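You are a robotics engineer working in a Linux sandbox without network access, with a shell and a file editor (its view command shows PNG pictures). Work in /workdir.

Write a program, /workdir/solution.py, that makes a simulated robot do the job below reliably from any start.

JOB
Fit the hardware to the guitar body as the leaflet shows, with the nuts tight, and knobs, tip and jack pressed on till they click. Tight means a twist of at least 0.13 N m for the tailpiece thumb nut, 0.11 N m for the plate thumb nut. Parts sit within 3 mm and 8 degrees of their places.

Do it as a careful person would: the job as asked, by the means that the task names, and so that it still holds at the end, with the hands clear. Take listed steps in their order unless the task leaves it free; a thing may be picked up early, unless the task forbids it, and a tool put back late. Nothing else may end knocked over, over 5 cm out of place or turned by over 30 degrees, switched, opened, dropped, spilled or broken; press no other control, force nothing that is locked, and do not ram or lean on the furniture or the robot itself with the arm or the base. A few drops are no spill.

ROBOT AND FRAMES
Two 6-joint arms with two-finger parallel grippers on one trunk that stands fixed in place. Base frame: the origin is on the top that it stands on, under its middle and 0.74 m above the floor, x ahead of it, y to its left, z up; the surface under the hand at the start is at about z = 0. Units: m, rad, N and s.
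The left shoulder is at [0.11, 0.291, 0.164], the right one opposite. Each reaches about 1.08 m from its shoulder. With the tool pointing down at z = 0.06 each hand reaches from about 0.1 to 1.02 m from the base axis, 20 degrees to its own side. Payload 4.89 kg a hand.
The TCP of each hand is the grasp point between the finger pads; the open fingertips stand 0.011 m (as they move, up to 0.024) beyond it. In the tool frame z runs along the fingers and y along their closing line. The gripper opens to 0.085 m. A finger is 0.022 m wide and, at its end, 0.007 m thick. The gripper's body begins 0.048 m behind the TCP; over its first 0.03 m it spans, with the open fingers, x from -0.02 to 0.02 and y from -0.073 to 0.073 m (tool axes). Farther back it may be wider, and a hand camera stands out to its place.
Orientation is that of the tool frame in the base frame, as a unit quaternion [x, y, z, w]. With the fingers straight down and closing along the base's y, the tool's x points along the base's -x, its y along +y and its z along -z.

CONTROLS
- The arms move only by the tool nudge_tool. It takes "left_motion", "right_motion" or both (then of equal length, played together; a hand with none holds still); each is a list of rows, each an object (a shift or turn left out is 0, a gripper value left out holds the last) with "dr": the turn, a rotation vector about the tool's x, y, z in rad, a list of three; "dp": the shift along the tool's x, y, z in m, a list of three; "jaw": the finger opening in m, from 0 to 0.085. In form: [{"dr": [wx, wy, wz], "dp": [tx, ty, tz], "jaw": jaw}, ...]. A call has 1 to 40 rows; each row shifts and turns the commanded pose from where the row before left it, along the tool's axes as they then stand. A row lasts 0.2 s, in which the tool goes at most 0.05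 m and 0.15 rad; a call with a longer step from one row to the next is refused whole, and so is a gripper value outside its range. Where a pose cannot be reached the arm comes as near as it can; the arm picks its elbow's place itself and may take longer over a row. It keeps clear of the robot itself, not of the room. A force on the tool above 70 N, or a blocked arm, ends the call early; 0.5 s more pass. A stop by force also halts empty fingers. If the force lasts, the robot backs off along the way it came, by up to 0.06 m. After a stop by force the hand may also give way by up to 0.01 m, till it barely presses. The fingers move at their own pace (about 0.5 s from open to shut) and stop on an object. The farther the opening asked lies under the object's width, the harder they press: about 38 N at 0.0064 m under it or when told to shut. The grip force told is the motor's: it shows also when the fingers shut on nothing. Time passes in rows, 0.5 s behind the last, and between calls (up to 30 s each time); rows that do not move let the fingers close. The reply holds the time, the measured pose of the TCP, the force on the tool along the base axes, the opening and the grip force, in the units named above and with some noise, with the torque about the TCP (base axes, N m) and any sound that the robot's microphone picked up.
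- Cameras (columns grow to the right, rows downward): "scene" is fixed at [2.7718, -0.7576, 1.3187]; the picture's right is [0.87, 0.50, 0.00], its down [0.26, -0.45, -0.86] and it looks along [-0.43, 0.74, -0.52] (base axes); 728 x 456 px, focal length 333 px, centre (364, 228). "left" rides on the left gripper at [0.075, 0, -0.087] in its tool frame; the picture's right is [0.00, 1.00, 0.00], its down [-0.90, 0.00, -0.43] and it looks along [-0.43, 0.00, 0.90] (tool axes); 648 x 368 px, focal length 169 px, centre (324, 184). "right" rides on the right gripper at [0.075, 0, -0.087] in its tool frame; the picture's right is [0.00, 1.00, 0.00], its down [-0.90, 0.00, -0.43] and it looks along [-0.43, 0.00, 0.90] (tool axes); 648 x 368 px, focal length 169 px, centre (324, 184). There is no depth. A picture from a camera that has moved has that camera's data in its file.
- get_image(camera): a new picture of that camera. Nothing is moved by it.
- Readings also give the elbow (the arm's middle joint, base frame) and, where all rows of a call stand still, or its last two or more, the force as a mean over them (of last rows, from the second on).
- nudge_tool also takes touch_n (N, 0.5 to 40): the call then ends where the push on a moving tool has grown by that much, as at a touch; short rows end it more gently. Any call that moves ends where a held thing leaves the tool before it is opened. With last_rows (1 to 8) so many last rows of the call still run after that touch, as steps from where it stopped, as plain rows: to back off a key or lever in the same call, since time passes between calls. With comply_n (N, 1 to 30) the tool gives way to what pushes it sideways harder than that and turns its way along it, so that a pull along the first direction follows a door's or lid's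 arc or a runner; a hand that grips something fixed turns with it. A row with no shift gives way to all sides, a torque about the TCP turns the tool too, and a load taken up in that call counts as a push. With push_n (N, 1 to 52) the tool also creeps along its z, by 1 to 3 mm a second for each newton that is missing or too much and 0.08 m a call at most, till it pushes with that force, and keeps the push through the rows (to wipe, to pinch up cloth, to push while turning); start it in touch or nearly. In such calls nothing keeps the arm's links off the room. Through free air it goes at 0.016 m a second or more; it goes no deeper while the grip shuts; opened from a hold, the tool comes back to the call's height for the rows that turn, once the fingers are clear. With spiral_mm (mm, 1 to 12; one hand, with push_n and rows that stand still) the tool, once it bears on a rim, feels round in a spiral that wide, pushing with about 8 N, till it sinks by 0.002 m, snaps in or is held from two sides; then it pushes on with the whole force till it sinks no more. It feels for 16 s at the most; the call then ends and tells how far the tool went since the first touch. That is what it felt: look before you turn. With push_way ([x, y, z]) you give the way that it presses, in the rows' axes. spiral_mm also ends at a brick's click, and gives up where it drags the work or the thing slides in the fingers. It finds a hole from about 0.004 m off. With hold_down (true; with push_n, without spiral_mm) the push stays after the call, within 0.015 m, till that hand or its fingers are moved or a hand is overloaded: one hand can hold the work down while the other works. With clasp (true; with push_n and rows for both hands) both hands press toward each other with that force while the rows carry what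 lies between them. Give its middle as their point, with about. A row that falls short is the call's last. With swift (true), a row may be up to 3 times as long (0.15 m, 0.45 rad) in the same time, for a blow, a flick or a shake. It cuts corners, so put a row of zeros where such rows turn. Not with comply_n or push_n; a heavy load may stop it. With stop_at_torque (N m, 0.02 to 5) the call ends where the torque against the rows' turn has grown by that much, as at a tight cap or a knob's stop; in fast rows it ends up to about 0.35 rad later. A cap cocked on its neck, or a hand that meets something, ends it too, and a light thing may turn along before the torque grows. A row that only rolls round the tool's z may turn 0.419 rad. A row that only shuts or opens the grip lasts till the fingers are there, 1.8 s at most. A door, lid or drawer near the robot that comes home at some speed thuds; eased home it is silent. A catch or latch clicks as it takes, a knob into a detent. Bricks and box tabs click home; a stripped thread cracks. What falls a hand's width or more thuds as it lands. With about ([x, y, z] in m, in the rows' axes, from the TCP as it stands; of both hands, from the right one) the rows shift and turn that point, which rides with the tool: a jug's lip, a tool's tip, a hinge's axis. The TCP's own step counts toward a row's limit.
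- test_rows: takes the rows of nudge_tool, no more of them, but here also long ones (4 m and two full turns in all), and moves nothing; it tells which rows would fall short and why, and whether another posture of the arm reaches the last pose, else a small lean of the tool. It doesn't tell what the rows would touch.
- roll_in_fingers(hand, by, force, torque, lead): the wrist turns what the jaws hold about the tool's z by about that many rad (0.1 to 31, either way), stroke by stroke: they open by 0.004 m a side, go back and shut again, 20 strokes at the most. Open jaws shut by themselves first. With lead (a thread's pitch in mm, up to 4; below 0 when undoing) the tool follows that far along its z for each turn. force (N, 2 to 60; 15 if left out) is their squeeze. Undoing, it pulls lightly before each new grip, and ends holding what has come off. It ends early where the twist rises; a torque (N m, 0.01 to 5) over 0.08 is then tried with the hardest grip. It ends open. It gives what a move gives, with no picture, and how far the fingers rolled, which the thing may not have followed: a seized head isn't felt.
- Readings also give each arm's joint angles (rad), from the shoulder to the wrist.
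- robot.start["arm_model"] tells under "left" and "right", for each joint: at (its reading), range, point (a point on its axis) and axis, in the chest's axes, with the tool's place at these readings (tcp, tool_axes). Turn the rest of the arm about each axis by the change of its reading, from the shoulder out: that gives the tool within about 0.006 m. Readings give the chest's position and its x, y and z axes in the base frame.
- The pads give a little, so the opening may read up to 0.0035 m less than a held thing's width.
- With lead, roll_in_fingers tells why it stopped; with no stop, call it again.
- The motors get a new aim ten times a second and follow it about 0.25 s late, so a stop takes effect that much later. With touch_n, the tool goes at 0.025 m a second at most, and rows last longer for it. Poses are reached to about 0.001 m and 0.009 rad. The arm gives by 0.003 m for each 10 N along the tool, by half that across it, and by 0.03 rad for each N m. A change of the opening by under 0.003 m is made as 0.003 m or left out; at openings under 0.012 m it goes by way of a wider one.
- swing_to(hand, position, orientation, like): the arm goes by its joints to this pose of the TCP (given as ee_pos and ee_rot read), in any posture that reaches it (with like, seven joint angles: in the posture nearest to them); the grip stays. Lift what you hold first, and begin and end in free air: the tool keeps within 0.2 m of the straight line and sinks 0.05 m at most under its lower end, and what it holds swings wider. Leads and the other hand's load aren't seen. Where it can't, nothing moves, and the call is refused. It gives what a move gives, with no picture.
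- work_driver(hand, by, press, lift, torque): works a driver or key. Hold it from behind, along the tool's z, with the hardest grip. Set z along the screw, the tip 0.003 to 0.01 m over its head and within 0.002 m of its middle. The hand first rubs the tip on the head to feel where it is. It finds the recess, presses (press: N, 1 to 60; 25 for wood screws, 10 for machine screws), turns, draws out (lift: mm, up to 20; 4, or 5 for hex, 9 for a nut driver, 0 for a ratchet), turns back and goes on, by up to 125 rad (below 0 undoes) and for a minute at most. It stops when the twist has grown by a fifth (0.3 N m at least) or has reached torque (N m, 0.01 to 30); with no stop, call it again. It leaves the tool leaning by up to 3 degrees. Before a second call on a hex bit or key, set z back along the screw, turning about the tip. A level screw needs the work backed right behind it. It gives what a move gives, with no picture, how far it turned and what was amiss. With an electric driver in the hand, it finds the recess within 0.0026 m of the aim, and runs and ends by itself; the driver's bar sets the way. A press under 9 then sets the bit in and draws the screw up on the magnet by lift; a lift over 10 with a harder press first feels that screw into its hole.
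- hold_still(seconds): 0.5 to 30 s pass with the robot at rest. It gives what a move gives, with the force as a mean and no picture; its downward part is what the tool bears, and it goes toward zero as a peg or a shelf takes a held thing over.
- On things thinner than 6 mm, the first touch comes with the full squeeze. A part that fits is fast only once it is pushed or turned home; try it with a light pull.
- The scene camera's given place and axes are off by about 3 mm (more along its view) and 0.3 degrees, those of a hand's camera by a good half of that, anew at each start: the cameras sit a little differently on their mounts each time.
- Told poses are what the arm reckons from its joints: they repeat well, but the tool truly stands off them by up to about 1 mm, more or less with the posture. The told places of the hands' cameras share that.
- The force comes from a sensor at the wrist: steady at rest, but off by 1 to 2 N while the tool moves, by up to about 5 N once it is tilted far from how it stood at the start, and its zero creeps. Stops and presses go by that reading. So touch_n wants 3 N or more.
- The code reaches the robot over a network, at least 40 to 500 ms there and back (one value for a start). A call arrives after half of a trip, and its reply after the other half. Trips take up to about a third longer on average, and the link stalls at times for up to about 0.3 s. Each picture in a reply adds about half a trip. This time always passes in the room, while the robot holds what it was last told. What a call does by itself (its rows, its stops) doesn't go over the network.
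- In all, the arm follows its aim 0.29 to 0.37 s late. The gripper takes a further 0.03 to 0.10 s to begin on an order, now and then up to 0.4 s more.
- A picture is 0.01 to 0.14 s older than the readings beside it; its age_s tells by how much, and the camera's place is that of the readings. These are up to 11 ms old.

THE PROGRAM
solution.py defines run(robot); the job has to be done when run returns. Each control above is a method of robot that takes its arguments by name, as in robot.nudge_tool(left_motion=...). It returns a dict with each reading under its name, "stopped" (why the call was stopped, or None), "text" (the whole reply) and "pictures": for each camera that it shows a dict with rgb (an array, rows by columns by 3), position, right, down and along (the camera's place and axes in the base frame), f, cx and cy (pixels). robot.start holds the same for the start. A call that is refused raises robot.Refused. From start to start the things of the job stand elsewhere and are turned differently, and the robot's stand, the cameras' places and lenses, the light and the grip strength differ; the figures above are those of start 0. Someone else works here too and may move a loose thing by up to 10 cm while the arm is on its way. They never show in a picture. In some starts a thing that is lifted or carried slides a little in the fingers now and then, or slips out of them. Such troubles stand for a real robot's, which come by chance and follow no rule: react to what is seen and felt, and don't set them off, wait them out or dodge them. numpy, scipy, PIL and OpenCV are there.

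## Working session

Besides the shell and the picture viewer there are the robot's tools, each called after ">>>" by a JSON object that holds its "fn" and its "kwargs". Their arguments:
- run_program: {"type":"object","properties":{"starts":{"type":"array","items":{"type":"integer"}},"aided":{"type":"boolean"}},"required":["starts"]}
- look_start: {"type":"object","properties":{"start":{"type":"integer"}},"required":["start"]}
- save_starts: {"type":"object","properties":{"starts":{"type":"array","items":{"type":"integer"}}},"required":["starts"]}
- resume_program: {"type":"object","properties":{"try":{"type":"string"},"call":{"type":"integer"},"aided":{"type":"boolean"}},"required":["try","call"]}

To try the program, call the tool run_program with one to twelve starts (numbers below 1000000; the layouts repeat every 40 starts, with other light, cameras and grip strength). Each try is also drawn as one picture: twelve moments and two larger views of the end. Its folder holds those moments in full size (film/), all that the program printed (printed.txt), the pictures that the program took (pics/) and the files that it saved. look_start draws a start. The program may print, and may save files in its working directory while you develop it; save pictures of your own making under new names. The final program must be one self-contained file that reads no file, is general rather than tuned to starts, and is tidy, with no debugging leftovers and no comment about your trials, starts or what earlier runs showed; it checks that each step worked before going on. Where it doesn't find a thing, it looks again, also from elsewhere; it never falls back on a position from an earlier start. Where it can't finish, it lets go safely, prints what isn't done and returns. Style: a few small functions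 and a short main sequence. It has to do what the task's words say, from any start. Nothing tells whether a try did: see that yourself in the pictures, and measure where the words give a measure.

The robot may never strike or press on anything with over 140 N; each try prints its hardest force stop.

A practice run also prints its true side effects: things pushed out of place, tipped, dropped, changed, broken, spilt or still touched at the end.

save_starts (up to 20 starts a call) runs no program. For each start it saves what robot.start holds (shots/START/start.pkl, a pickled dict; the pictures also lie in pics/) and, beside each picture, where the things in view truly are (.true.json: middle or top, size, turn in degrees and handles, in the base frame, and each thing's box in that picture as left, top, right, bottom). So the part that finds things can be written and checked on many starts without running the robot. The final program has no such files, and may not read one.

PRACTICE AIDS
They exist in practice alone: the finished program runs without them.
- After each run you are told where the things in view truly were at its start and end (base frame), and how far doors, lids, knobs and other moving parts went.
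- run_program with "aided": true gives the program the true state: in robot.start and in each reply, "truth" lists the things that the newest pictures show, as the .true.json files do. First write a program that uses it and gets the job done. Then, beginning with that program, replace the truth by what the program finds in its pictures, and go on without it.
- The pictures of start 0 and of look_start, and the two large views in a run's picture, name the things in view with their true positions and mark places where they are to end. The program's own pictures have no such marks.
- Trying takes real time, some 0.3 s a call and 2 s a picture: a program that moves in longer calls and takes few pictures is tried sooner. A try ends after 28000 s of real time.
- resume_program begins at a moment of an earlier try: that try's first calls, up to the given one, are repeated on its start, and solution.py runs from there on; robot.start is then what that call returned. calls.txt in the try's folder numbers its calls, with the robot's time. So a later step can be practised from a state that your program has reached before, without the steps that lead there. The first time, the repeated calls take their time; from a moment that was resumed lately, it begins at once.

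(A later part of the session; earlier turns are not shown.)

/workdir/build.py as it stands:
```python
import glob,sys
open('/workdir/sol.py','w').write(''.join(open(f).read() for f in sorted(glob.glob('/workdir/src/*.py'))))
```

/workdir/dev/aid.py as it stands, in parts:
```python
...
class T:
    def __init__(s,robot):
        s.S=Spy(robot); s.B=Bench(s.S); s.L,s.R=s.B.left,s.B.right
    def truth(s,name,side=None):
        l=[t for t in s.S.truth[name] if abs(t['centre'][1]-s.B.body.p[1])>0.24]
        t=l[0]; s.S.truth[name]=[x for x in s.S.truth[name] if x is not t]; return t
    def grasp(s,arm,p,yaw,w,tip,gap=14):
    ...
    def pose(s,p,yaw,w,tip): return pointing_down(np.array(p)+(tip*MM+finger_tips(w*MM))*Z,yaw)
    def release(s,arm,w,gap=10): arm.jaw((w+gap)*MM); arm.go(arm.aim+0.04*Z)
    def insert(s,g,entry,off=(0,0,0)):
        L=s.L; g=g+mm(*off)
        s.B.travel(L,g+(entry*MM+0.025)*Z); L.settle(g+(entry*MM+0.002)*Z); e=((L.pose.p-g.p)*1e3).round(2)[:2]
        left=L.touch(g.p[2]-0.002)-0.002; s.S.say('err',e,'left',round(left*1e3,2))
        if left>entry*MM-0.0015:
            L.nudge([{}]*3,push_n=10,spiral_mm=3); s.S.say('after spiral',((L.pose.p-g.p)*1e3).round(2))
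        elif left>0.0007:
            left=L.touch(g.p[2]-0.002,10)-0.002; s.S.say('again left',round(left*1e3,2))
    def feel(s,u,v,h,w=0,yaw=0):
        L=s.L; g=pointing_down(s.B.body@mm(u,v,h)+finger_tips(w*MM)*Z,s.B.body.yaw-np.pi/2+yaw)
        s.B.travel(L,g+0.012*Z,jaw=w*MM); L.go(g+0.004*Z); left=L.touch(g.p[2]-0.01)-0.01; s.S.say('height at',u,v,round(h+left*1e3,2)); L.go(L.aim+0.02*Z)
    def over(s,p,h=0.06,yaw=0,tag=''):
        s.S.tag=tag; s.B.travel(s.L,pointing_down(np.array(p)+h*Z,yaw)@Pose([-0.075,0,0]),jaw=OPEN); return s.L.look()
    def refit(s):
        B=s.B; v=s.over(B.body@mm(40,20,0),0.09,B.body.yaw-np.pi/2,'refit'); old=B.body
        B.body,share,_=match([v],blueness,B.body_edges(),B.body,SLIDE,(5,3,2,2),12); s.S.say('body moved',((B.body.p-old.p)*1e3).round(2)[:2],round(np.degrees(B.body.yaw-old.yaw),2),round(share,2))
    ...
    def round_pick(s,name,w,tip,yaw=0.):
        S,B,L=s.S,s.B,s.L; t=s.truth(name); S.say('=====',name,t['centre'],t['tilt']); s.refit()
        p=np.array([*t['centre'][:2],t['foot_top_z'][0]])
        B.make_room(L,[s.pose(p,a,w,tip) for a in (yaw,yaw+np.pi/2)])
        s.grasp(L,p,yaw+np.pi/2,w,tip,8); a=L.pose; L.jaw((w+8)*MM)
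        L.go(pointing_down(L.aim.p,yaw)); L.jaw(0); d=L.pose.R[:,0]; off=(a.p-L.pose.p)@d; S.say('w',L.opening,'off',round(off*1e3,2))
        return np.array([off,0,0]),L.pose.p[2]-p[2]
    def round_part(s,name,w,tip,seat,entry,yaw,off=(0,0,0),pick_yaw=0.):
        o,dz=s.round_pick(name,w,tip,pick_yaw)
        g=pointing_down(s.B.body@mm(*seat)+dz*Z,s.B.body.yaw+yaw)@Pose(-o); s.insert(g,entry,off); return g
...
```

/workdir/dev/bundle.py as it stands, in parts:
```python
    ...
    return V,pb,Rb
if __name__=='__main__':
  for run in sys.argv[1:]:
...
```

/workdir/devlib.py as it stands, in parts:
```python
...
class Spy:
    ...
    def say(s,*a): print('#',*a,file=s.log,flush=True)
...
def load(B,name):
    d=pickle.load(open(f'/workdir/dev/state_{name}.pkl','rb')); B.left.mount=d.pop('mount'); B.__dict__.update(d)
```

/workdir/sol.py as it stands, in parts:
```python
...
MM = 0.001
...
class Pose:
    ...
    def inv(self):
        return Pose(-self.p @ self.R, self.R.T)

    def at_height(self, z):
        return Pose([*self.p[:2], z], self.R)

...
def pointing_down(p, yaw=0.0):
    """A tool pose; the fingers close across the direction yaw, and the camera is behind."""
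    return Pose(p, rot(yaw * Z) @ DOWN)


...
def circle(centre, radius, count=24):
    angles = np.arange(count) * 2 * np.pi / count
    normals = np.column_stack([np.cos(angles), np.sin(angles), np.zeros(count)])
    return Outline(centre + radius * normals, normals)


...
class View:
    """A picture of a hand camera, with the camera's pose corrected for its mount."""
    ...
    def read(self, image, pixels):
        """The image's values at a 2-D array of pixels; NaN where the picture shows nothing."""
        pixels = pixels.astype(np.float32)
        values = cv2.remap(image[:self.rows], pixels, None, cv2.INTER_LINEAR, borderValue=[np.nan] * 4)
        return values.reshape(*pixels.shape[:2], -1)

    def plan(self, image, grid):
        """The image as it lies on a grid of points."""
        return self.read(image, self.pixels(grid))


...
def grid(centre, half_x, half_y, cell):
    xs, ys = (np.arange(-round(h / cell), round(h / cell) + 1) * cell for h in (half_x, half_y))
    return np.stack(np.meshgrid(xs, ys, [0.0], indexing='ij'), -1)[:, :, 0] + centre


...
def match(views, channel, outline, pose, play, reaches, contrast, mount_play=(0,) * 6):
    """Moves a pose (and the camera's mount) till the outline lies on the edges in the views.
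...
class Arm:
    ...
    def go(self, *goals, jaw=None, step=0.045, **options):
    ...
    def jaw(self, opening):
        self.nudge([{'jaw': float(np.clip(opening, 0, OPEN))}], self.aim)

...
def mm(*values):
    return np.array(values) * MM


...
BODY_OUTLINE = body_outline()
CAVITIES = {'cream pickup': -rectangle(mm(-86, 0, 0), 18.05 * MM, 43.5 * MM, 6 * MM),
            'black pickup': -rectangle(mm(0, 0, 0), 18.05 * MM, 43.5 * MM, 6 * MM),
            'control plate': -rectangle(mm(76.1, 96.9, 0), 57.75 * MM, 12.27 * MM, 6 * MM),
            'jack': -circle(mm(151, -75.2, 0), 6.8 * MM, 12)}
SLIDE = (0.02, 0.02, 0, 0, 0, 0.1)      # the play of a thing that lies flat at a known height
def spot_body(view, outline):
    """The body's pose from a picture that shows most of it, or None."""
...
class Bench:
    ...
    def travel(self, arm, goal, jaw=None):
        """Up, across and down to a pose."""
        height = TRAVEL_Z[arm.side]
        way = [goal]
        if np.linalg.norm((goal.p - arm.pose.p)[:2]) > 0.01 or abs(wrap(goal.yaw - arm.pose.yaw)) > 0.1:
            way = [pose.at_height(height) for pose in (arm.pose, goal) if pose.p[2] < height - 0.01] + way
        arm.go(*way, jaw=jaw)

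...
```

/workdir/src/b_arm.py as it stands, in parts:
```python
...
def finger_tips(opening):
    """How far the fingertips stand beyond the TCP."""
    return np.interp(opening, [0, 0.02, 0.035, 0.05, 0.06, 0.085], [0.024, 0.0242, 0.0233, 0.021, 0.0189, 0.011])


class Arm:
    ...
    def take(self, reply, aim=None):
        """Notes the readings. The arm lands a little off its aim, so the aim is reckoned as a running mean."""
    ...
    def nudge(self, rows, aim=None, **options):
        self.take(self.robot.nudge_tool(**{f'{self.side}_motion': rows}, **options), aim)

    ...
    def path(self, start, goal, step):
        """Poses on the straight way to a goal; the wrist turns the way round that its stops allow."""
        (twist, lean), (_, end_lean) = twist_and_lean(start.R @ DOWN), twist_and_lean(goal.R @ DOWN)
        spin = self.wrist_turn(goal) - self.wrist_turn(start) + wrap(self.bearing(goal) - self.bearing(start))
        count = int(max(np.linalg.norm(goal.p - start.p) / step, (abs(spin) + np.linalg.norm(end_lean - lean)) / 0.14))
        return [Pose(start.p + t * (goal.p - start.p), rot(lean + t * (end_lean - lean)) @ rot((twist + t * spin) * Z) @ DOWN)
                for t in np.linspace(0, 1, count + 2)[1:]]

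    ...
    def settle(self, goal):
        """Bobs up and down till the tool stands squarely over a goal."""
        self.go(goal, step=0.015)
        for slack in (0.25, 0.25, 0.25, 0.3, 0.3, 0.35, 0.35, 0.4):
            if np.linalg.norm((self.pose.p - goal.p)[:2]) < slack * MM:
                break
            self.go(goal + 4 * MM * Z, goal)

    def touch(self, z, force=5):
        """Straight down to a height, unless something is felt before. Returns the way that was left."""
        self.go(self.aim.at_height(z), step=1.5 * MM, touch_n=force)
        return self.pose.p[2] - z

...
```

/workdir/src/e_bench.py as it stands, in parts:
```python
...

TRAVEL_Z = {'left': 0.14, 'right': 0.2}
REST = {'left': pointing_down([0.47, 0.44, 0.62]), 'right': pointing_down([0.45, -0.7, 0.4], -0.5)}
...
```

```bash
cd /workdir; cat > dev/notes.sh <<'E'
#!/bin/bash
grep -E "^#|heard|leant|FORCE|left the tool|spiral|roll_|would" $1/log.txt | cut -c1-${2:-220} | tr '\n' '|' | sed 's/|# =====/\n=====/g; s/|# / | /g'; echo
E
chmod +x dev/notes.sh; dev/notes.sh runs/022_start0; python3 - <<'E'
import pickle,cv2,numpy as np
d=pickle.load(open('runs/022_start0/data.pkl','rb'))
s=d['shots']; print([(i,x['name']) for i,x in enumerate(s)][8:])
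ims=[s[i]['rgb'] for i in (-1,-2,-3,-4)]
cv2.imwrite('dev/v.png',np.vstack([np.hstack(ims[:2]),np.hstack(ims[2:])])[...,::-1]); print('ok')
E
```

```text
# calib True [0.5606 0.2935 0.0435] [0.186  0.1955 0.    ] -0.008726646259971646
===== cream pickup | body moved [-0.08  0.19] -0.02 0.98 | stage fit [-76.21  89.43   0.  ] -0.11 0.86 | grip offset [-0.16 -0.03 41.7 ] w 0.0349 | err [0.3  0.02] left 0.2 | height at -86 0 12.7
===== black pickup | body moved [-0.05 -0.07] 0.02 0.98 | stage fit [-75.49  88.85   0.  ] -0.02 0.62 | grip offset [-0.08 -0.18 42.5 ] w 0.0349 | err [-0.11 -0.1 ] left 0.0 | height at 0 0 12.3
===== pickup ring | body moved [-0.21 -0.27] 0.03 0.97 | stage fit [-74.81  89.11   0.  ] -0.03 0.5 | grip offset [-0.25  0.09 22.5 ] w 0.05 | err [-0.03  0.07] left 12.6|128 t232 nudge l [560.4 292.7  65.9] -0.1 [-0.1  0.9] f [-0.2  0.6 -0.5] w50.0 g38 {'push_n': 10, 'spiral_mm': 3} stopped in row 3 (left hand): it sank and bears again, or is held from two sides; the commanded pose is no | after spiral [ 0.37 -0.63 -0.1 ] | height at 0 0 8.31
===== pickup ring | body moved [0.22 0.18] -0.02 0.96 | stage fit [-76.11  89.88   0.  ] -0.1 0.5 | grip offset [ 0.14  0.31 23.1 ] w 0.05 | err [0.   0.19] left 0.2 | height at -86 0 8.11
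===== bridge collar [0.689, 0.65, 0.013] 0 | body moved [ 0.14 -0.08] -0.04 0.97 | w 0.0148 off -0.1 | err [0.09 0.24] left 16.8 | again left 0.5 | height at 46 37 8.43
===== bridge collar [0.689, 0.65, 0.013] 0 | body moved [-0.16 -0.02] 0.06 0.98 | w 0.0 off 0.2 | err [0.09 0.18] left 19.2 | again left 19.2 | height at 46 -37 0.63
===== tailpiece | body moved [-0.01 -0.26] -0.06 0.98 | stage fit [-75.31  89.41   0.  ] 0.33 0.9 | grip offset [-0.05 -0.38 28.  ] w 0.0181 | err [-0.17  0.06] left 24.4|254 t466 nudge l [560.9 389.7  75.8] 0.2 f [-0.5  0.1  0.6] w18.1 g38 {'push_n': 10, 'spiral_mm': 3} stopped in row 3 (left hand): it sank and bears again, or is held from two sides; the commanded pose is now the measure | after spiral [0.13 1.56 2.3 ] | height at 95 0 16.2
===== guitar bridge | body moved [0.17 0.38] 0.04 0.96 | stage fit [-75.97  89.9    0.  ] -0.17 0.91 | grip offset [-0.11 -0.16 27.9 ] w 0.014 | err [-0.18 -0.13] left 10.6 | again left -0.3 | height at 46 0 20.4 | body moved [ 0.08 -0.1 ] 0.01 0.98|
[(8, 'refit'), (9, 'stage cream pickup'), (10, 'refit'), (11, 'stage black pickup'), (12, 'refit'), (13, 'stage pickup ring'), (14, 'refit'), (15, 'stage pickup ring'), (16, 'refit'), (17, 'refit'), (18, 'refit'), (19, 'refit'), (20, 'refit'), (21, 'stage tailpiece'), (22, 'refit'), (23, 'stage guitar bridge'), (24, 'refit')]
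ok
```

View /workdir/dev/v.png

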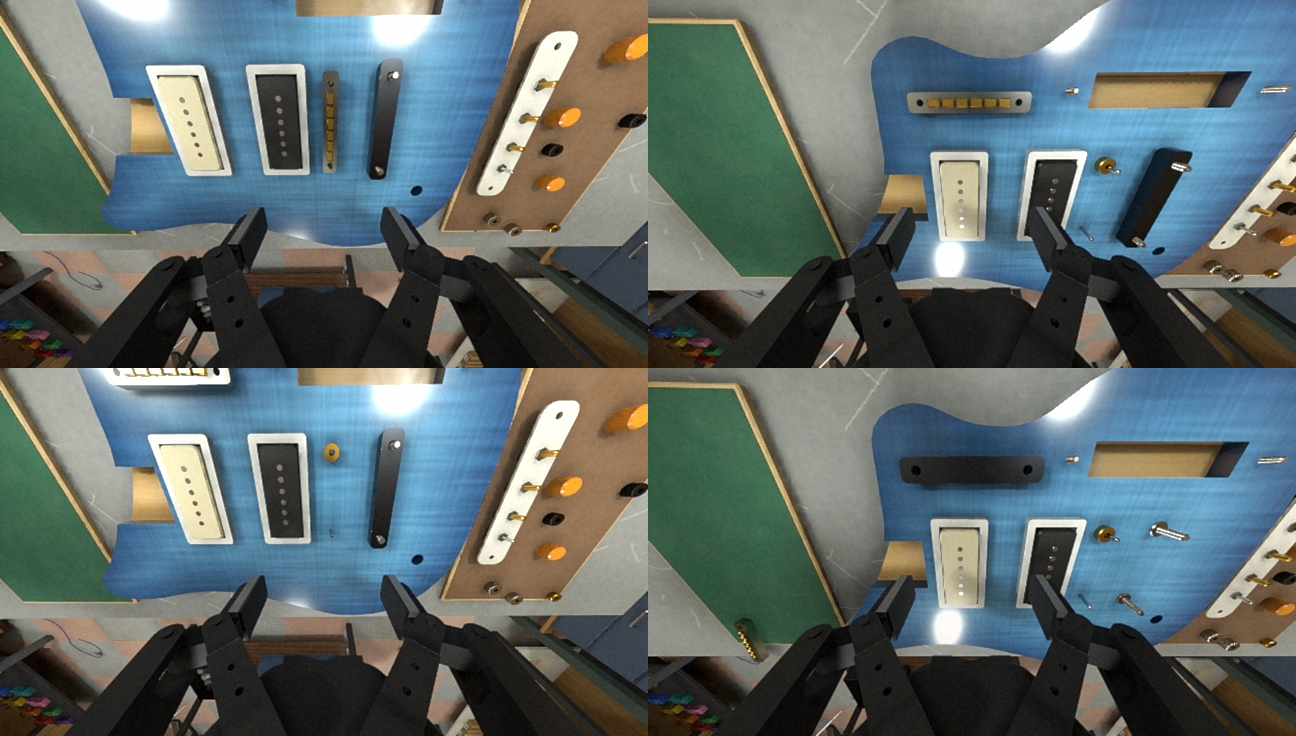

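```bash
cd /workdir; cat > dev/t7.py <<'E'
import sys; sys.path.insert(0,'/workdir')
from devlib import *
import glob
def calib(d):
    sh=d['shots']; body=None
    for s in sh[:3]:
        if s['hand']=='left' and abs(s['p'][2]-0.36)<0.01: body=spot_body(View(s,Pose()),sum(CAVITIES.values(),BODY_OUTLINE)); i=[x is s for x in sh].index(True)
    views=[View(s,Pose()) for s in sh[i+1:i+7]]
    body,share,mount=match(views,blueness,sum(CAVITIES.values(),BODY_OUTLINE),body,SLIDE,(7,4,2,2),12,(0.002,0.002,0.003,0.004,0.004,0.004))
    return body,mount,[View(s,mount) for s in sh[i+1:i+7]]
if __name__=='__main__':
  rows=[]
  for f in ['runs/022_start0','runs/021_start80','runs/020_start160','runs/015_start41','runs/015_start31']:
    d=pickle.load(open(f+'/data.pkl','rb')); body,mount,views=calib(d); out=[]
    for c,r in (((95,41,3),7),((95,-41,3),7),((151,-75.2,0),6.8)):
        p,share,_=match(views,blueness,-circle(np.zeros(3),r*MM),body@Pose(mm(*c)),(0.003,0.003,0,0,0,0),(3,2,2),10); out.append((((body.inv()@p.p)*1e3).round(2)[:2],round(share,2)))
    print(f,out)
    if f=='runs/022_start0':
      for c in ((95,41,26.4),(95,-41,26.4),(46,37,22),(46,-37,22),(0,97,12),(152,97,12)):
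        row=[]
        for v in views:
            im=np.nan_to_num(v.plan(v.rgb,body@grid(mm(*c),0.012,0.012,0.00015))).clip(0,255).astype(np.uint8).copy(); n=im.shape[0]//2
            cv2.circle(im,(n,n),20,(255,0,0),1); cv2.circle(im,(n,n),1,(255,0,0),1); row.append(im)
        rows.append(np.hstack(row))
  cv2.imwrite('dev/v.png',np.vstack(rows)[...,::-1]); print('ok')
E
python3 dev/t7.py
```

```text
runs/022_start0 [(array([95.83, 41.03]), np.float64(0.83)), (array([ 95.75, -40.92]), np.float64(0.5)), (array([151.08, -75.29]), np.float64(0.9))]
runs/021_start80 [(array([95.61, 41.1 ]), np.float64(0.86)), (array([ 95.45, -40.37]), np.float64(0.77)), (array([151.04, -75.29]), np.float64(0.88))]
runs/020_start160 [(array([95.72, 41.16]), np.float64(0.71)), (array([ 95.88, -40.49]), np.float64(0.58)), (array([151.15, -75.23]), np.float64(0.98))]
runs/015_start41 [(array([95.76, 41.18]), np.float64(0.74)), (array([ 96.15, -40.88]), np.float64(0.42)), (array([151.2 , -75.19]), np.float64(0.94))]
runs/015_start31 [(array([95.91, 41.18]), np.float64(0.78)), (array([ 95.94, -40.62]), np.float64(0.44)), (array([151.19, -75.15]), np.float64(1.0))]
ok
```

View /workdir/dev/v.png

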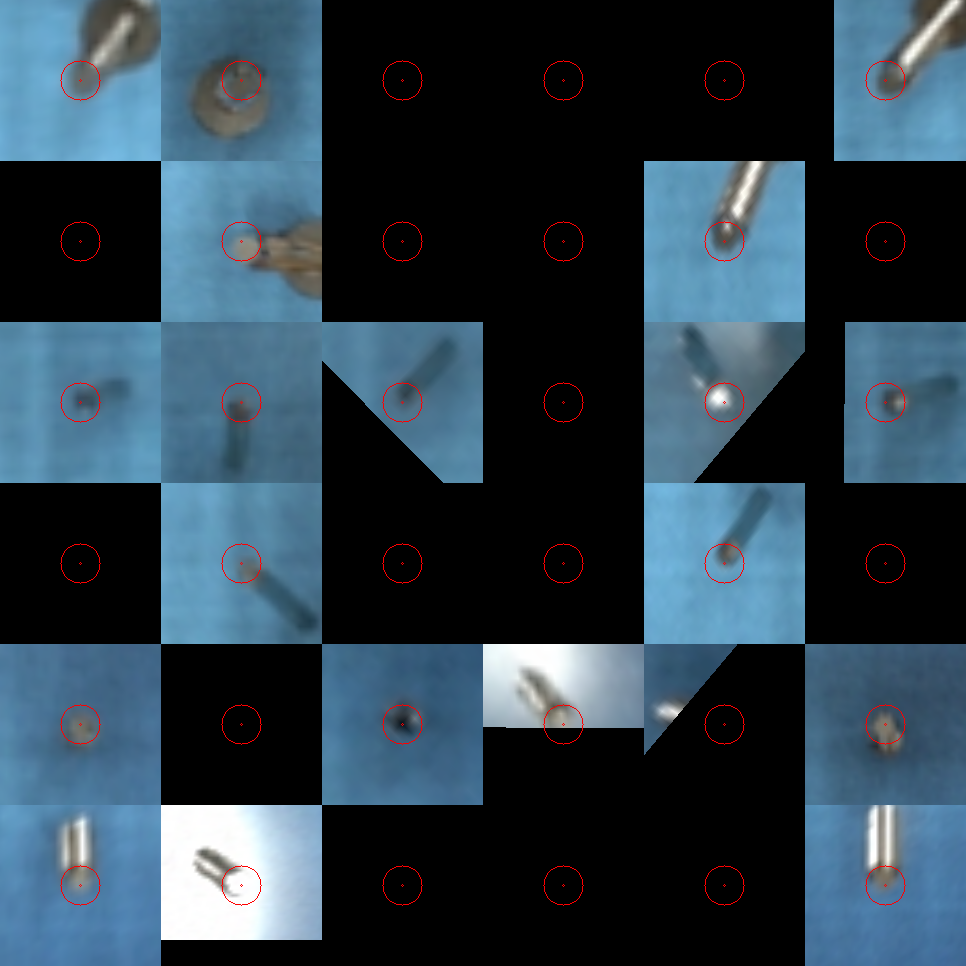

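```bash
cd /workdir
python3 - <<'E'
s=open('dev/aid.py').read()
s=s.replace("""t=l[0]; s.S.truth""","""l=[t for t in l if (name,tuple(t['centre'][:2])) not in s.used]; t=l[0]; s.used.add((name,tuple(t['centre'][:2]))); s.S.truth""")
s=s.replace("s.L,s.R=s.B.left,s.B.right","s.L,s.R=s.B.left,s.B.right; s.used=set()")
s=s.replace("    def truth(","""    def load(s,run):
        st,tr=pickle.load(open(f'/workdir/runs/{run}/state.pkl','rb')); s.L.mount=st.pop('mount'); s.used=st.pop('used',set()); s.B.__dict__.update(st); s.S.truth=tr
    def dump(s):
        pickle.dump(({k:v for k,v in s.B.__dict__.items() if k not in('left','right')}|{'mount':s.L.mount,'used':s.used},s.S.truth),open('state.pkl','wb'))
    def roll(s,**k): s.L.take(s.S.roll_in_fingers(hand='left',**k))
    def truth(""")
open('dev/aid.py','w').write(s)
E
cat > solution.py <<'E'
import sys; sys.path.insert(0,'/workdir/dev')
from aid import *
@guard
def run(t,S,B,L,R):
    t.load('022_start0')
    for v,lead in ((41,1.0),(-41,1.5)):
        o,dz=t.round_pick('tailpiece thumb nut',19,2)
        g=pointing_down(B.body@mm(96,v,16.2)+dz*Z,B.body.yaw-np.pi/2)@Pose(-o)
        B.travel(L,g+0.035*Z); L.settle(g+0.012*Z); left=L.touch(g.p[2]); S.say('nut over seat',left*1e3,(L.pose.p-g.p)*1e3)
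        for i in range(4):
            t.roll(by=20,torque=0.2,lead=lead); S.say('over seat',((L.pose.p-g.p)*1e3).round(2),L.text[-300:])
            if L.stopped: break
        L.jaw(0.03); L.go(L.aim+0.04*Z); t.feel(96,v,27,7)
    g=t.round_part('barrel jack',21,13,(151.1,-75.2,-12),12,-np.pi/2)
    L.nudge([{}]*8,push_n=20); S.say('push20',((L.pose.p-g.p)*1e3).round(2))
    L.nudge([{}]*8,push_n=45); S.say('push45',((L.pose.p-g.p)*1e3).round(2))
    t.release(L,21); t.feel(151,-75.2,9,7)
    t.refit(); t.dump()
E
```

```text
(no output)
```

>>> {"fn": "resume_program", "kwargs": {"try": "runs/022_start0", "call": 292, "aided": true}}

```text
start 0: the program ran to its end; ended at 554 s after 12 calls; force stops 0; side effects: none; picture: runs/023_start0/film.png
truly, at the start (base frame, m): bare guitar body middle [0.562, 0.27, 0.034], turned 90.0 degrees; cream pickup middle [0.733, -0.029, 0.023], turned 180.0 degrees; pickup ring middle [0.535, -0.037, 0.013], turned 179.0 degrees; black pickup middle [0.623, -0.038, 0.023], turned 179.0 degrees; pickup ring middle [0.449, -0.035, 0.013], turned 179.0 degrees; guitar bridge middle [0.718, -0.131, 0.016], turned -102.0 degrees; tailpiece middle [0.529, -0.118, 0.016], turned -84.0 degrees; control plate middle [0.57, 0.558, 0.024], turned -180.0 degrees; tailpiece thumb nut middle [0.704, 0.591, 0.015], turned 14.0 degrees; tailpiece thumb nut middle [0.725, 0.633, 0.015], turned 3.0 degrees; barrel jack middle [0.444, 0.713, 0.02], turned 175.0 degrees; plate thumb nut middle [0.597, 0.622, 0.014], turned 90.0 degrees; plate thumb nut middle [0.563, 0.696, 0.014], turned -145.0 degrees; guitar knob middle [0.558, 0.607, 0.018], turned 62.0 degrees; guitar knob middle [0.641, 0.64, 0.018], turned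 74.0 degrees; guitar knob middle [0.496, 0.634, 0.018], turned -9.0 degrees
truly, at the end (base frame, m): bare guitar body middle [0.562, 0.27, 0.034], turned 90.0 degrees; cream pickup middle [0.562, 0.208, 0.042], turned 90.0 degrees; pickup ring middle [0.561, 0.293, 0.048], turned 90.0 degrees; black pickup middle [0.561, 0.294, 0.042], turned 90.0 degrees; pickup ring middle [0.561, 0.208, 0.048], turned 90.0 degrees; guitar bridge middle [0.562, 0.34, 0.056], turned -90.0 degrees; tailpiece middle [0.562, 0.39, 0.053], turned -90.0 degrees; control plate middle [0.57, 0.558, 0.024], turned 180.0 degrees; bridge collar middle [0.723, 0.697, 0.013], turned -172.0 degrees; tailpiece thumb nut middle [0.711, 0.626, 0.015], turned -41.0 degrees; tailpiece thumb nut middle [0.727, 0.635, 0.015], turned 1.0 degrees; plate thumb nut middle [0.597, 0.622, 0.014], turned 90.0 degrees; plate thumb nut middle [0.563, 0.696, 0.014], turned -145.0 degrees; guitar knob middle [0.558, 0.607, 0.018], turned 62.0 degrees; guitar knob middle [0.641, 0.64, 0.018], turned 74.0 degrees; guitar knob middle [0.496, 0.634, 0.018], turned -9.0 degrees
TROUBLE the left arm did not get there (stopped in row 5 (left hand): the held thing left the tool; the commanded pose is now the measured one)
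```

```bash
cd /workdir; cut -c1-200 runs/023_start0/log.txt
```

```text
# ===== tailpiece thumb nut [0.704, 0.591, 0.015] 0
1 t536 nudge l [615.  334.  133.1] 0.1 f [-0.2  0.9 -0.4] w85.3 g0   
2 picture 0 left refit
# body moved [-0.35  0.17] -0.01 0.97
3 t540 nudge l [703.9 591.7  72. ] 90.2 f [-0.3  1.1  0.3] w26.7 g0   
4 t542 nudge l [703.9 591.3  38.1] 90.2 f [-0.3  1.1  0.2] w26.7 g0   
5 t543 nudge l [704.6 590.5  38.3] 90.1 f [-0.1  1.1  0.1] w26.7 g0   
6 t544 nudge l [704.1 591.2  38.2] 90.1 f [0.2 1.2 0.3] w26.7 g0   
7 t546 nudge l [704.3 591.   35.4] 90.1 f [ 0.2  1.5 -0.1] w26.7 g0 {'touch_n': 5}  
8 t547 nudge l [704.3 590.9  35.4] 89.6 f [0.  1.3 0.3] w18.1 g38   
9 t548 nudge l [704.3 590.9  35.4] 89.6 f [0.4 1.3 0.3] w26.7 g0   
10 t552 nudge l [704.2 590.7  35.7] -0.1 f [-0.4  1.2 -0.2] w26.7 g0   
11 t553 nudge l [704.2 590.7  35.7] 0.0 f [-0.2  1.5  0.1] w17.6 g38   
# w 0.0176 off -0.1
12 t554 nudge l [671.8 556.4 140.2] 0.0 f [-0.5  1.1 -0.1] w0.0 g31  stopped in row 5 (left hand): the held thing left the tool; the commanded pose is now the measured one 
```

```bash
cd /workdir; sed -i "s/TRAVEL_Z = {'left': 0.14, 'right': 0.2}/TRAVEL_Z = {'left': 0.12, 'right': 0.2}/" src/e_bench.py; python3 build.py; python3 - <<'E'
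s=open('dev/aid.py').read()
s=s.replace("    def truth(","""    def retry(s,name,f):
        for k in range(3):
            try: return f()
            except Trouble as e:
                s.S.say('TROUBLE',e)
                if 'left the tool' not in str(e): raise
                s.over(s.L.pose.at_height(0).p*[1,0.5,1]+[0,0.31,0],0.16,0,'lost '+name); s.S.truth[name]=[x for x in s.S.shots[-1]['truth'] if x['name']==name]; s.used={u for u in s.used if u[0]!=name}
    def truth(""")
open('dev/aid.py','w').write(s)
E
cat > solution.py <<'E'
import sys; sys.path.insert(0,'/workdir/dev')
from aid import *
@guard
def run(t,S,B,L,R):
    t.load('022_start0')
    def nut(v,lead):
        o,dz=t.round_pick('tailpiece thumb nut',18.5,2)
        g=pointing_down(B.body@mm(96,v,16.2)+dz*Z,B.body.yaw-np.pi/2)@Pose(-o)
        B.travel(L,g+0.035*Z); L.settle(g+0.012*Z); left=L.touch(g.p[2]); S.say('nut over seat',left*1e3,(L.pose.p-g.p)*1e3)
        for i in range(4):
            t.roll(by=20,torque=0.2,lead=lead); S.say('over seat',((L.pose.p-g.p)*1e3).round(2))
            if L.stopped: break
        L.jaw(0.03); L.go(L.aim+0.04*Z); t.feel(96,v,27,7)
    for v,lead in ((41,1.0),(-41,1.5)): t.retry('tailpiece thumb nut',lambda: nut(v,lead))
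    g=t.retry('barrel jack',lambda:t.round_part('barrel jack',21,13,(151.1,-75.2,-12),12,-np.pi/2))
    L.nudge([{}]*8,push_n=20); S.say('push20',((L.pose.p-g.p)*1e3).round(2))
    L.nudge([{}]*8,push_n=45); S.say('push45',((L.pose.p-g.p)*1e3).round(2))
    t.release(L,21); t.feel(151,-75.2,9,7)
    t.refit(); t.dump()
E
```

```text
(no output)
```

>>> {"fn": "resume_program", "kwargs": {"try": "runs/022_start0", "call": 292, "aided": true}}

```text
start 0: the program ran to its end; ended at 960 s after 80 calls; force stops 0; side effects: none; picture: runs/024_start0/film.png
truly, at the start (base frame, m): bare guitar body middle [0.562, 0.27, 0.034], turned 90.0 degrees; cream pickup middle [0.733, -0.029, 0.023], turned 180.0 degrees; pickup ring middle [0.535, -0.037, 0.013], turned 179.0 degrees; black pickup middle [0.623, -0.038, 0.023], turned 179.0 degrees; pickup ring middle [0.449, -0.035, 0.013], turned 179.0 degrees; guitar bridge middle [0.718, -0.131, 0.016], turned -102.0 degrees; tailpiece middle [0.529, -0.118, 0.016], turned -84.0 degrees; control plate middle [0.57, 0.558, 0.024], turned -180.0 degrees; tailpiece thumb nut middle [0.704, 0.591, 0.015], turned 14.0 degrees; tailpiece thumb nut middle [0.725, 0.633, 0.015], turned 3.0 degrees; barrel jack middle [0.444, 0.713, 0.02], turned 175.0 degrees; plate thumb nut middle [0.597, 0.622, 0.014], turned 90.0 degrees; plate thumb nut middle [0.563, 0.696, 0.014], turned -145.0 degrees; guitar knob middle [0.558, 0.607, 0.018], turned 62.0 degrees; guitar knob middle [0.641, 0.64, 0.018], turned 74.0 degrees; guitar knob middle [0.496, 0.634, 0.018], turned -9.0 degrees
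truly, at the end (base frame, m): bare guitar body middle [0.561, 0.27, 0.034], turned 90.0 degrees; cream pickup middle [0.561, 0.208, 0.042], turned 90.0 degrees; pickup ring middle [0.56, 0.293, 0.048], turned 90.0 degrees; black pickup middle [0.56, 0.294, 0.042], turned 90.0 degrees; pickup ring middle [0.56, 0.208, 0.048], turned 90.0 degrees; guitar bridge middle [0.561, 0.34, 0.056], turned -90.0 degrees; tailpiece middle [0.561, 0.39, 0.053], turned -89.0 degrees; control plate middle [0.57, 0.558, 0.024], turned 180.0 degrees; bridge collar middle [0.723, 0.697, 0.013], turned -172.0 degrees; tailpiece thumb nut middle [0.519, 0.391, 0.065], turned 16.0 degrees; tailpiece thumb nut middle [0.601, 0.391, 0.065], turned 1.0 degrees; barrel jack middle [0.635, 0.446, 0.047], turned 157.0 degrees; plate thumb nut middle [0.597, 0.622, 0.014], turned 90.0 degrees; plate thumb nut middle [0.563, 0.696, 0.014], turned -145.0 degrees; guitar knob middle [0.558, 0.607, 0.018], turned 62.0 degrees; guitar knob middle [0.641, 0.64, 0.018], turned 74.0 degrees
TROUBLE the left arm did not get there (out of reach)
```

```bash
cd /workdir; dev/notes.sh runs/024_start0 520
```

```text
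# ===== tailpiece thumb nut [0.704, 0.591, 0.015] 0 | body moved [-0.12 -0.04] -0.03 0.99 | w 0.0176 off -0.0 | nut over seat 5.800000000000013 [0.273  0.6815 5.8   ]|23 t630 roll_ l [520.4 390.4  88.4] -140.2 [-0.4 -0.5] f [-0.4  1.2 -0.4] tq [-0.18 -0.05  0.  ] w27.6 g0 {'by': 20, 'torque': 0.2, 'lead': 1.0}  ['fingers rolled: 18.151', 'strokes: 7'] | over seat [0.47 0.88 2.6 ]|24 t699 roll_ l [519.4 389.8  84.1] -139.8 f [-0.2  1.5 -0.7] tq [-0.22 -0.02 -0.02] w27.6 g0 {'by': 20, 'torque': 0.2, 'lead': 1.0}  ['fingers rolled: 18.85', 'strokes: 7'] | over seat [-0.53  0.28 -1.7 ]|25 t720 roll_ l [519.6 390.3  84.1] 39.4 f [ 0.   1.4 -0.2] tq [-0.2   0.   -0.01] w27.6 g0 {'by': 20, 'torque': 0.2, 'lead': 1.0} the twist at the wrist rose to the torque asked for ['fingers rolled: 0.908', 'strokes: 2', 'stopped: the twist at the wrist rose to the torque asked for'] | over seat [-0.33  0.78 -1.7 ] | height at 96 41 27.53
===== tailpiece thumb nut [0.725, 0.633, 0.015] 0 | body moved [-0.99 -0.06] 0.23 0.94 | w 0.0188 off 0.2 | nut over seat 6.000000000000005 [0.8436 0.5468 6.    ]|47 t815 roll_ l [601.4 390.   89.9] -140.0 [0.3 0.5] f [-0.4  1.7 -0.4] tq [-0.23 -0.05  0.  ] w28.8 g0 {'by': 20, 'torque': 0.2, 'lead': 1.5}  ['fingers rolled: 18.151', 'strokes: 7'] | over seat [0.64 0.65 3.5 ]|48 t884 roll_ l [601.1 390.3  85.8] -140.7 [0.6 0.2] f [0.2 1.8 0.1] tq [-0.23  0.02  0.  ] w28.8 g0 {'by': 20, 'torque': 0.2, 'lead': 1.5}  ['fingers rolled: 18.85', 'strokes: 7'] | over seat [ 0.34  0.95 -0.6 ]|49 t905 roll_ l [600.9 390.4  85.5] 24.3 f [0.2 1.4 0.4] tq [-0.21  0.04  0.  ] w27.6 g0 {'by': 20, 'torque': 0.2, 'lead': 1.5} the twist at the wrist rose to the torque asked for ['fingers rolled: 0.908', 'strokes: 2', 'stopped: the twist at the wrist rose to the torque asked for']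 | over seat [ 0.14  1.05 -0.9 ] | height at 96 -41 27.53
===== barrel jack [0.444, 0.713, 0.02] 0 | body moved [-0.66 -0.06] 0.16 0.94 | w 0.0209 off 0.1 | err [-0.04 -0.32] left 12.4|76 t951 nudge l [632.2 445.6  73.8] -0.1 f [0.3 1.5 1.3] w19.6 g38 {'push_n': 10, 'spiral_mm': 3} stopped in row 3 (left hand): it sank and bears again, or is held from two sides; the commanded pose is now the measured one ['the left tool went since the first touch: [-0.0015, 0.0016, -0.0067]'] | after spiral [-1.54  0.98  5.6 ] | push20 [-0.24  1.08  2.7 ] | push45 [ 0.06  1.08 -0.4 ]|
```

```bash
cd /workdir; tail -12 runs/024_start0/log.txt | cut -c1-330; sed -n 20,24p runs/024_start0/log.txt | cut -c1-150; tail -5 runs/024_start0/calls.txt | cut -c1-200; python3 - <<'E'
import cv2
im=cv2.imread('dev/leaflet.png'); s=im.shape[1]/2000
a=im[int(555*s):int(700*s),int(1200*s):int(1480*s)]; b=im[int(985*s):int(1120*s),int(200*s):int(520*s)]; c=im[int(1010*s):int(1120*s),int(900*s):int(1200*s)]
f=lambda x:cv2.resize(x,(700,int(700*x.shape[0]/x.shape[1])),interpolation=cv2.INTER_CUBIC)
import numpy as np; cv2.imwrite('dev/v.png',np.vstack([f(a),f(b),f(c)]))
E
```

```text
73 t943 nudge l [633.9 445.1  82.1] 0.2 f [0.2 1.8 0. ] tq [-0.26  0.02 -0.01] w20.9 g38   
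74 t944 nudge l [633.7 444.3  81.6] -0.3 f [0.4 2.3 0.1] tq [-0.32  0.05 -0.01] w20.9 g38   
75 t946 nudge l [634.  444.1  80.6] -0.2 f [0.5 1.7 1.1] w20.9 g38 {'touch_n': 5} TOUCH r4 
# err [-0.04 -0.32] left 12.4
76 t951 nudge l [632.2 445.6  73.8] -0.1 f [0.3 1.5 1.3] w19.6 g38 {'push_n': 10, 'spiral_mm': 3} stopped in row 3 (left hand): it sank and bears again, or is held from two sides; the commanded pose is now the measured one ['the left tool went since the first touch: [-0.0015, 0.0016, -0.0067]']
# after spiral [-1.54  0.98  5.6 ]
77 t953 nudge l [633.5 445.7  70.9] -0.1 f [-1.6 -0.1 18.4] tq [-0.4  -0.02 -0.01] w19.2 g38 {'push_n': 20}  
# push20 [-0.24  1.08  2.7 ]
78 t956 nudge l [633.8 445.7  67.8] -0.1 f [-8.1 -2.5 43.2] tq [-0.31  0.24  0.01] w19.2 g38 {'push_n': 45}  
# push45 [ 0.06  1.08 -0.4 ]
79 t958 nudge l [633.8 445.6  67.7] -0.1 f [-0.1  1.7  1.1] w31.2 g0   
80 t960 nudge l [632.6 446.   88.3] -0.1 f [-0.4  2.   0. ] tq [-0.28 -0.07 -0.01] w31.2 g0   
17 t561 nudge l [519.8 389.8  97.8] -0.3 f [ 0.2  0.7 -0.1] w17.6 g38   
18 t563 nudge l [520.2 389.   97.6] 0.1 f [ 0.   1.2 -0.2] w17.6 g38   
19 t564 nudge l [520.1 389.   97.9] 0.1 f [-0.5  1.1 -0.3] w17.6 g38   
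20 t565 nudge l [519.8 390.   98.2] -0.3 f [-0.5  0.8 -0.2] w17.6 g38   
21 t566 nudge l [520.1 389.2  97.8] -0.3 f [-0.4  0.7  0. ] w17.6 g38   
368 950.9 s nudge_tool
369 953.4 s nudge_tool
370 955.8 s nudge_tool
371 957.9 s nudge_tool
372 959.7 s nudge_tool
```

View /workdir/dev/v.png

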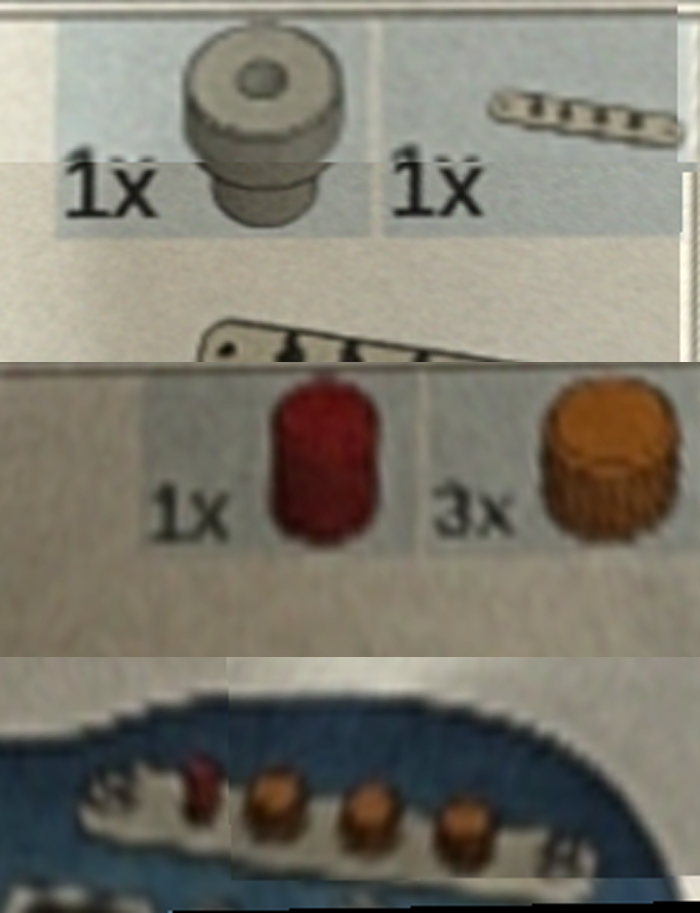

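```bash
cd /workdir
cat > solution.py <<'E'
import sys; sys.path.insert(0,'/workdir/dev')
from aid import *
@guard
def run(t,S,B,L,R):
    t.load('022_start0'); t.refit(); t.refit()
    t.feel(151,-75.2,14,7)
    g=pointing_down(B.body@mm(151,-75.2,14)+0.024*Z,0); B.travel(L,g+0.01*Z,jaw=0); L.touch(g.p[2]-0.01)
    for f in (10,20,30,40,50):
        L.nudge([{}]*8,push_n=f); S.say('push',f,((L.pose.p-g.p)*1e3).round(2),L.force)
    L.nudge([{'dp':[0,0,-0.05]}]);L.nudge([{'dp':[0,0,-0.03]}]); t.feel(151,-75.2,14,7)
    # plate to the far stage
    p=t.truth('control plate'); c=np.array([*p['centre'][:2],0.009]); yaw=np.radians(p['yaw'])+np.pi
    t.over(c,0.07,yaw+np.pi/2,'plate')
    def fl(x,y,w,yw):
        g=pointing_down(c+rot(yaw*Z)@mm(x,y,33)+finger_tips(w*MM)*Z,yaw+yw); B.travel(L,g+0.005*Z,jaw=w*MM); L.touch(g.p[2]-0.03,3); S.say('plate',x,y,round((L.pose.p[2]-finger_tips(w*MM)-0.009)*1e3,1)); L.go(L.aim+0.03*Z)
    fl(0,0,16,0); fl(50,0,16,0); fl(-50,0,16,0); fl(12,0,0,np.pi/2); fl(-18,0,0,np.pi/2); fl(44,0,0,np.pi/2); fl(-44,0,0,np.pi/2)
    t.dump()
E
```

```text
(no output)
```

>>> {"fn": "resume_program", "kwargs": {"try": "runs/024_start0", "call": 372, "aided": true}}

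```text
start 0: the program ran to its end; ended at 1049 s after 44 calls; force stops 0; side effects: none; picture: runs/025_start0/film.png
truly, at the start (base frame, m): bare guitar body middle [0.562, 0.27, 0.034], turned 90.0 degrees; cream pickup middle [0.733, -0.029, 0.023], turned 180.0 degrees; pickup ring middle [0.535, -0.037, 0.013], turned 179.0 degrees; black pickup middle [0.623, -0.038, 0.023], turned 179.0 degrees; pickup ring middle [0.449, -0.035, 0.013], turned 179.0 degrees; guitar bridge middle [0.718, -0.131, 0.016], turned -102.0 degrees; tailpiece middle [0.529, -0.118, 0.016], turned -84.0 degrees; control plate middle [0.57, 0.558, 0.024], turned -180.0 degrees; tailpiece thumb nut middle [0.704, 0.591, 0.015], turned 14.0 degrees; tailpiece thumb nut middle [0.725, 0.633, 0.015], turned 3.0 degrees; barrel jack middle [0.444, 0.713, 0.02], turned 175.0 degrees; plate thumb nut middle [0.597, 0.622, 0.014], turned 90.0 degrees; plate thumb nut middle [0.563, 0.696, 0.014], turned -145.0 degrees; guitar knob middle [0.558, 0.607, 0.018], turned 62.0 degrees; guitar knob middle [0.641, 0.64, 0.018], turned 74.0 degrees; guitar knob middle [0.496, 0.634, 0.018], turned -9.0 degrees
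truly, at the end (base frame, m): bare guitar body middle [0.56, 0.271, 0.034], turned 91.0 degrees; cream pickup middle [0.56, 0.209, 0.042], turned 90.0 degrees; pickup ring middle [0.559, 0.294, 0.048], turned 91.0 degrees; black pickup middle [0.559, 0.295, 0.042], turned 91.0 degrees; pickup ring middle [0.56, 0.209, 0.048], turned 90.0 degrees; guitar bridge middle [0.56, 0.341, 0.056], turned -90.0 degrees; tailpiece middle [0.56, 0.391, 0.053], turned -89.0 degrees; control plate middle [0.57, 0.558, 0.024], turned 180.0 degrees; bridge collar middle [0.522, 0.341, 0.048], turned 6.0 degrees; bridge collar middle [0.723, 0.697, 0.013], turned -172.0 degrees; tailpiece thumb nut middle [0.518, 0.391, 0.065], turned 17.0 degrees; tailpiece thumb nut middle [0.6, 0.392, 0.065], turned 1.0 degrees; barrel jack middle [0.633, 0.448, 0.042], turned 158.0 degrees; plate thumb nut middle [0.597, 0.622, 0.014], turned 90.0 degrees; plate thumb nut middle [0.563, 0.696, 0.014], turned -145.0 degrees; guitar knob middle [0.558, 0.607, 0.018], turned 62.0 degrees
```

```bash
cd /workdir; dev/notes.sh runs/025_start0 320; python3 - <<'E'
import sys; sys.path.insert(0,'/workdir')
from devlib import *
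d=pickle.load(open('runs/025_start0/data.pkl','rb')); st,_=pickle.load(open('runs/022_start0/state.pkl','rb'))
s=[x for x in d['shots'] if x['name']=='plate'][0]; v=View(s,st['mount'])
ims=[np.nan_to_num(v.plan(v.rgb,grid(np.array([0.57,0.558,z]),0.1,0.03,0.0002))).transpose(1,0,2) for z in (0.024,0.039)]
cv2.imwrite('dev/v.png',np.vstack(ims)[...,::-1]); print('ok')
E
```

```text
# body moved [-2.63  0.78] 0.63 0.85 | body moved [0.15 0.18] 0.05 0.83 | height at 151 -75.2 14.63 | push 10 [0.33 0.03 0.3 ] [-2.8  1.3  9.6] | push 20 [-0.17 -0.17 -0.8 ] [-8.3 -0.7 21.5]|13 t985 nudge l [631.5 445.9  76.8] -0.5 f [-12.8   0.9  31.8] tq [-0.28  0.28 -0.01] w0.0 g28 {'push_n': 30}  ['heard: snap'] | push 30 [-0.57 -0.17 -4.7 ] [-12.8   0.9  31.8] | push 40 [-0.57 -0.17 -4.7 ] [-15.9   0.4  41.2] | push 50 [-0.47 -0.17 -4.7 ] [-18.5   0.1  50.3] | height at 151 -75.2 9.53 | plate 0 0 13.5 | plate 50 0 13.7 | plate -50 0 13.7 | plate 12 0 26.7 | plate -18 0 28.6 | plate 44 0 29.5 | plate -44 0 28.4|
ok[ WARN:0@0.320] global loadsave.cpp:1063 imwrite_ Unsupported depth image for selected encoder is fallbacked to CV_8U.
```

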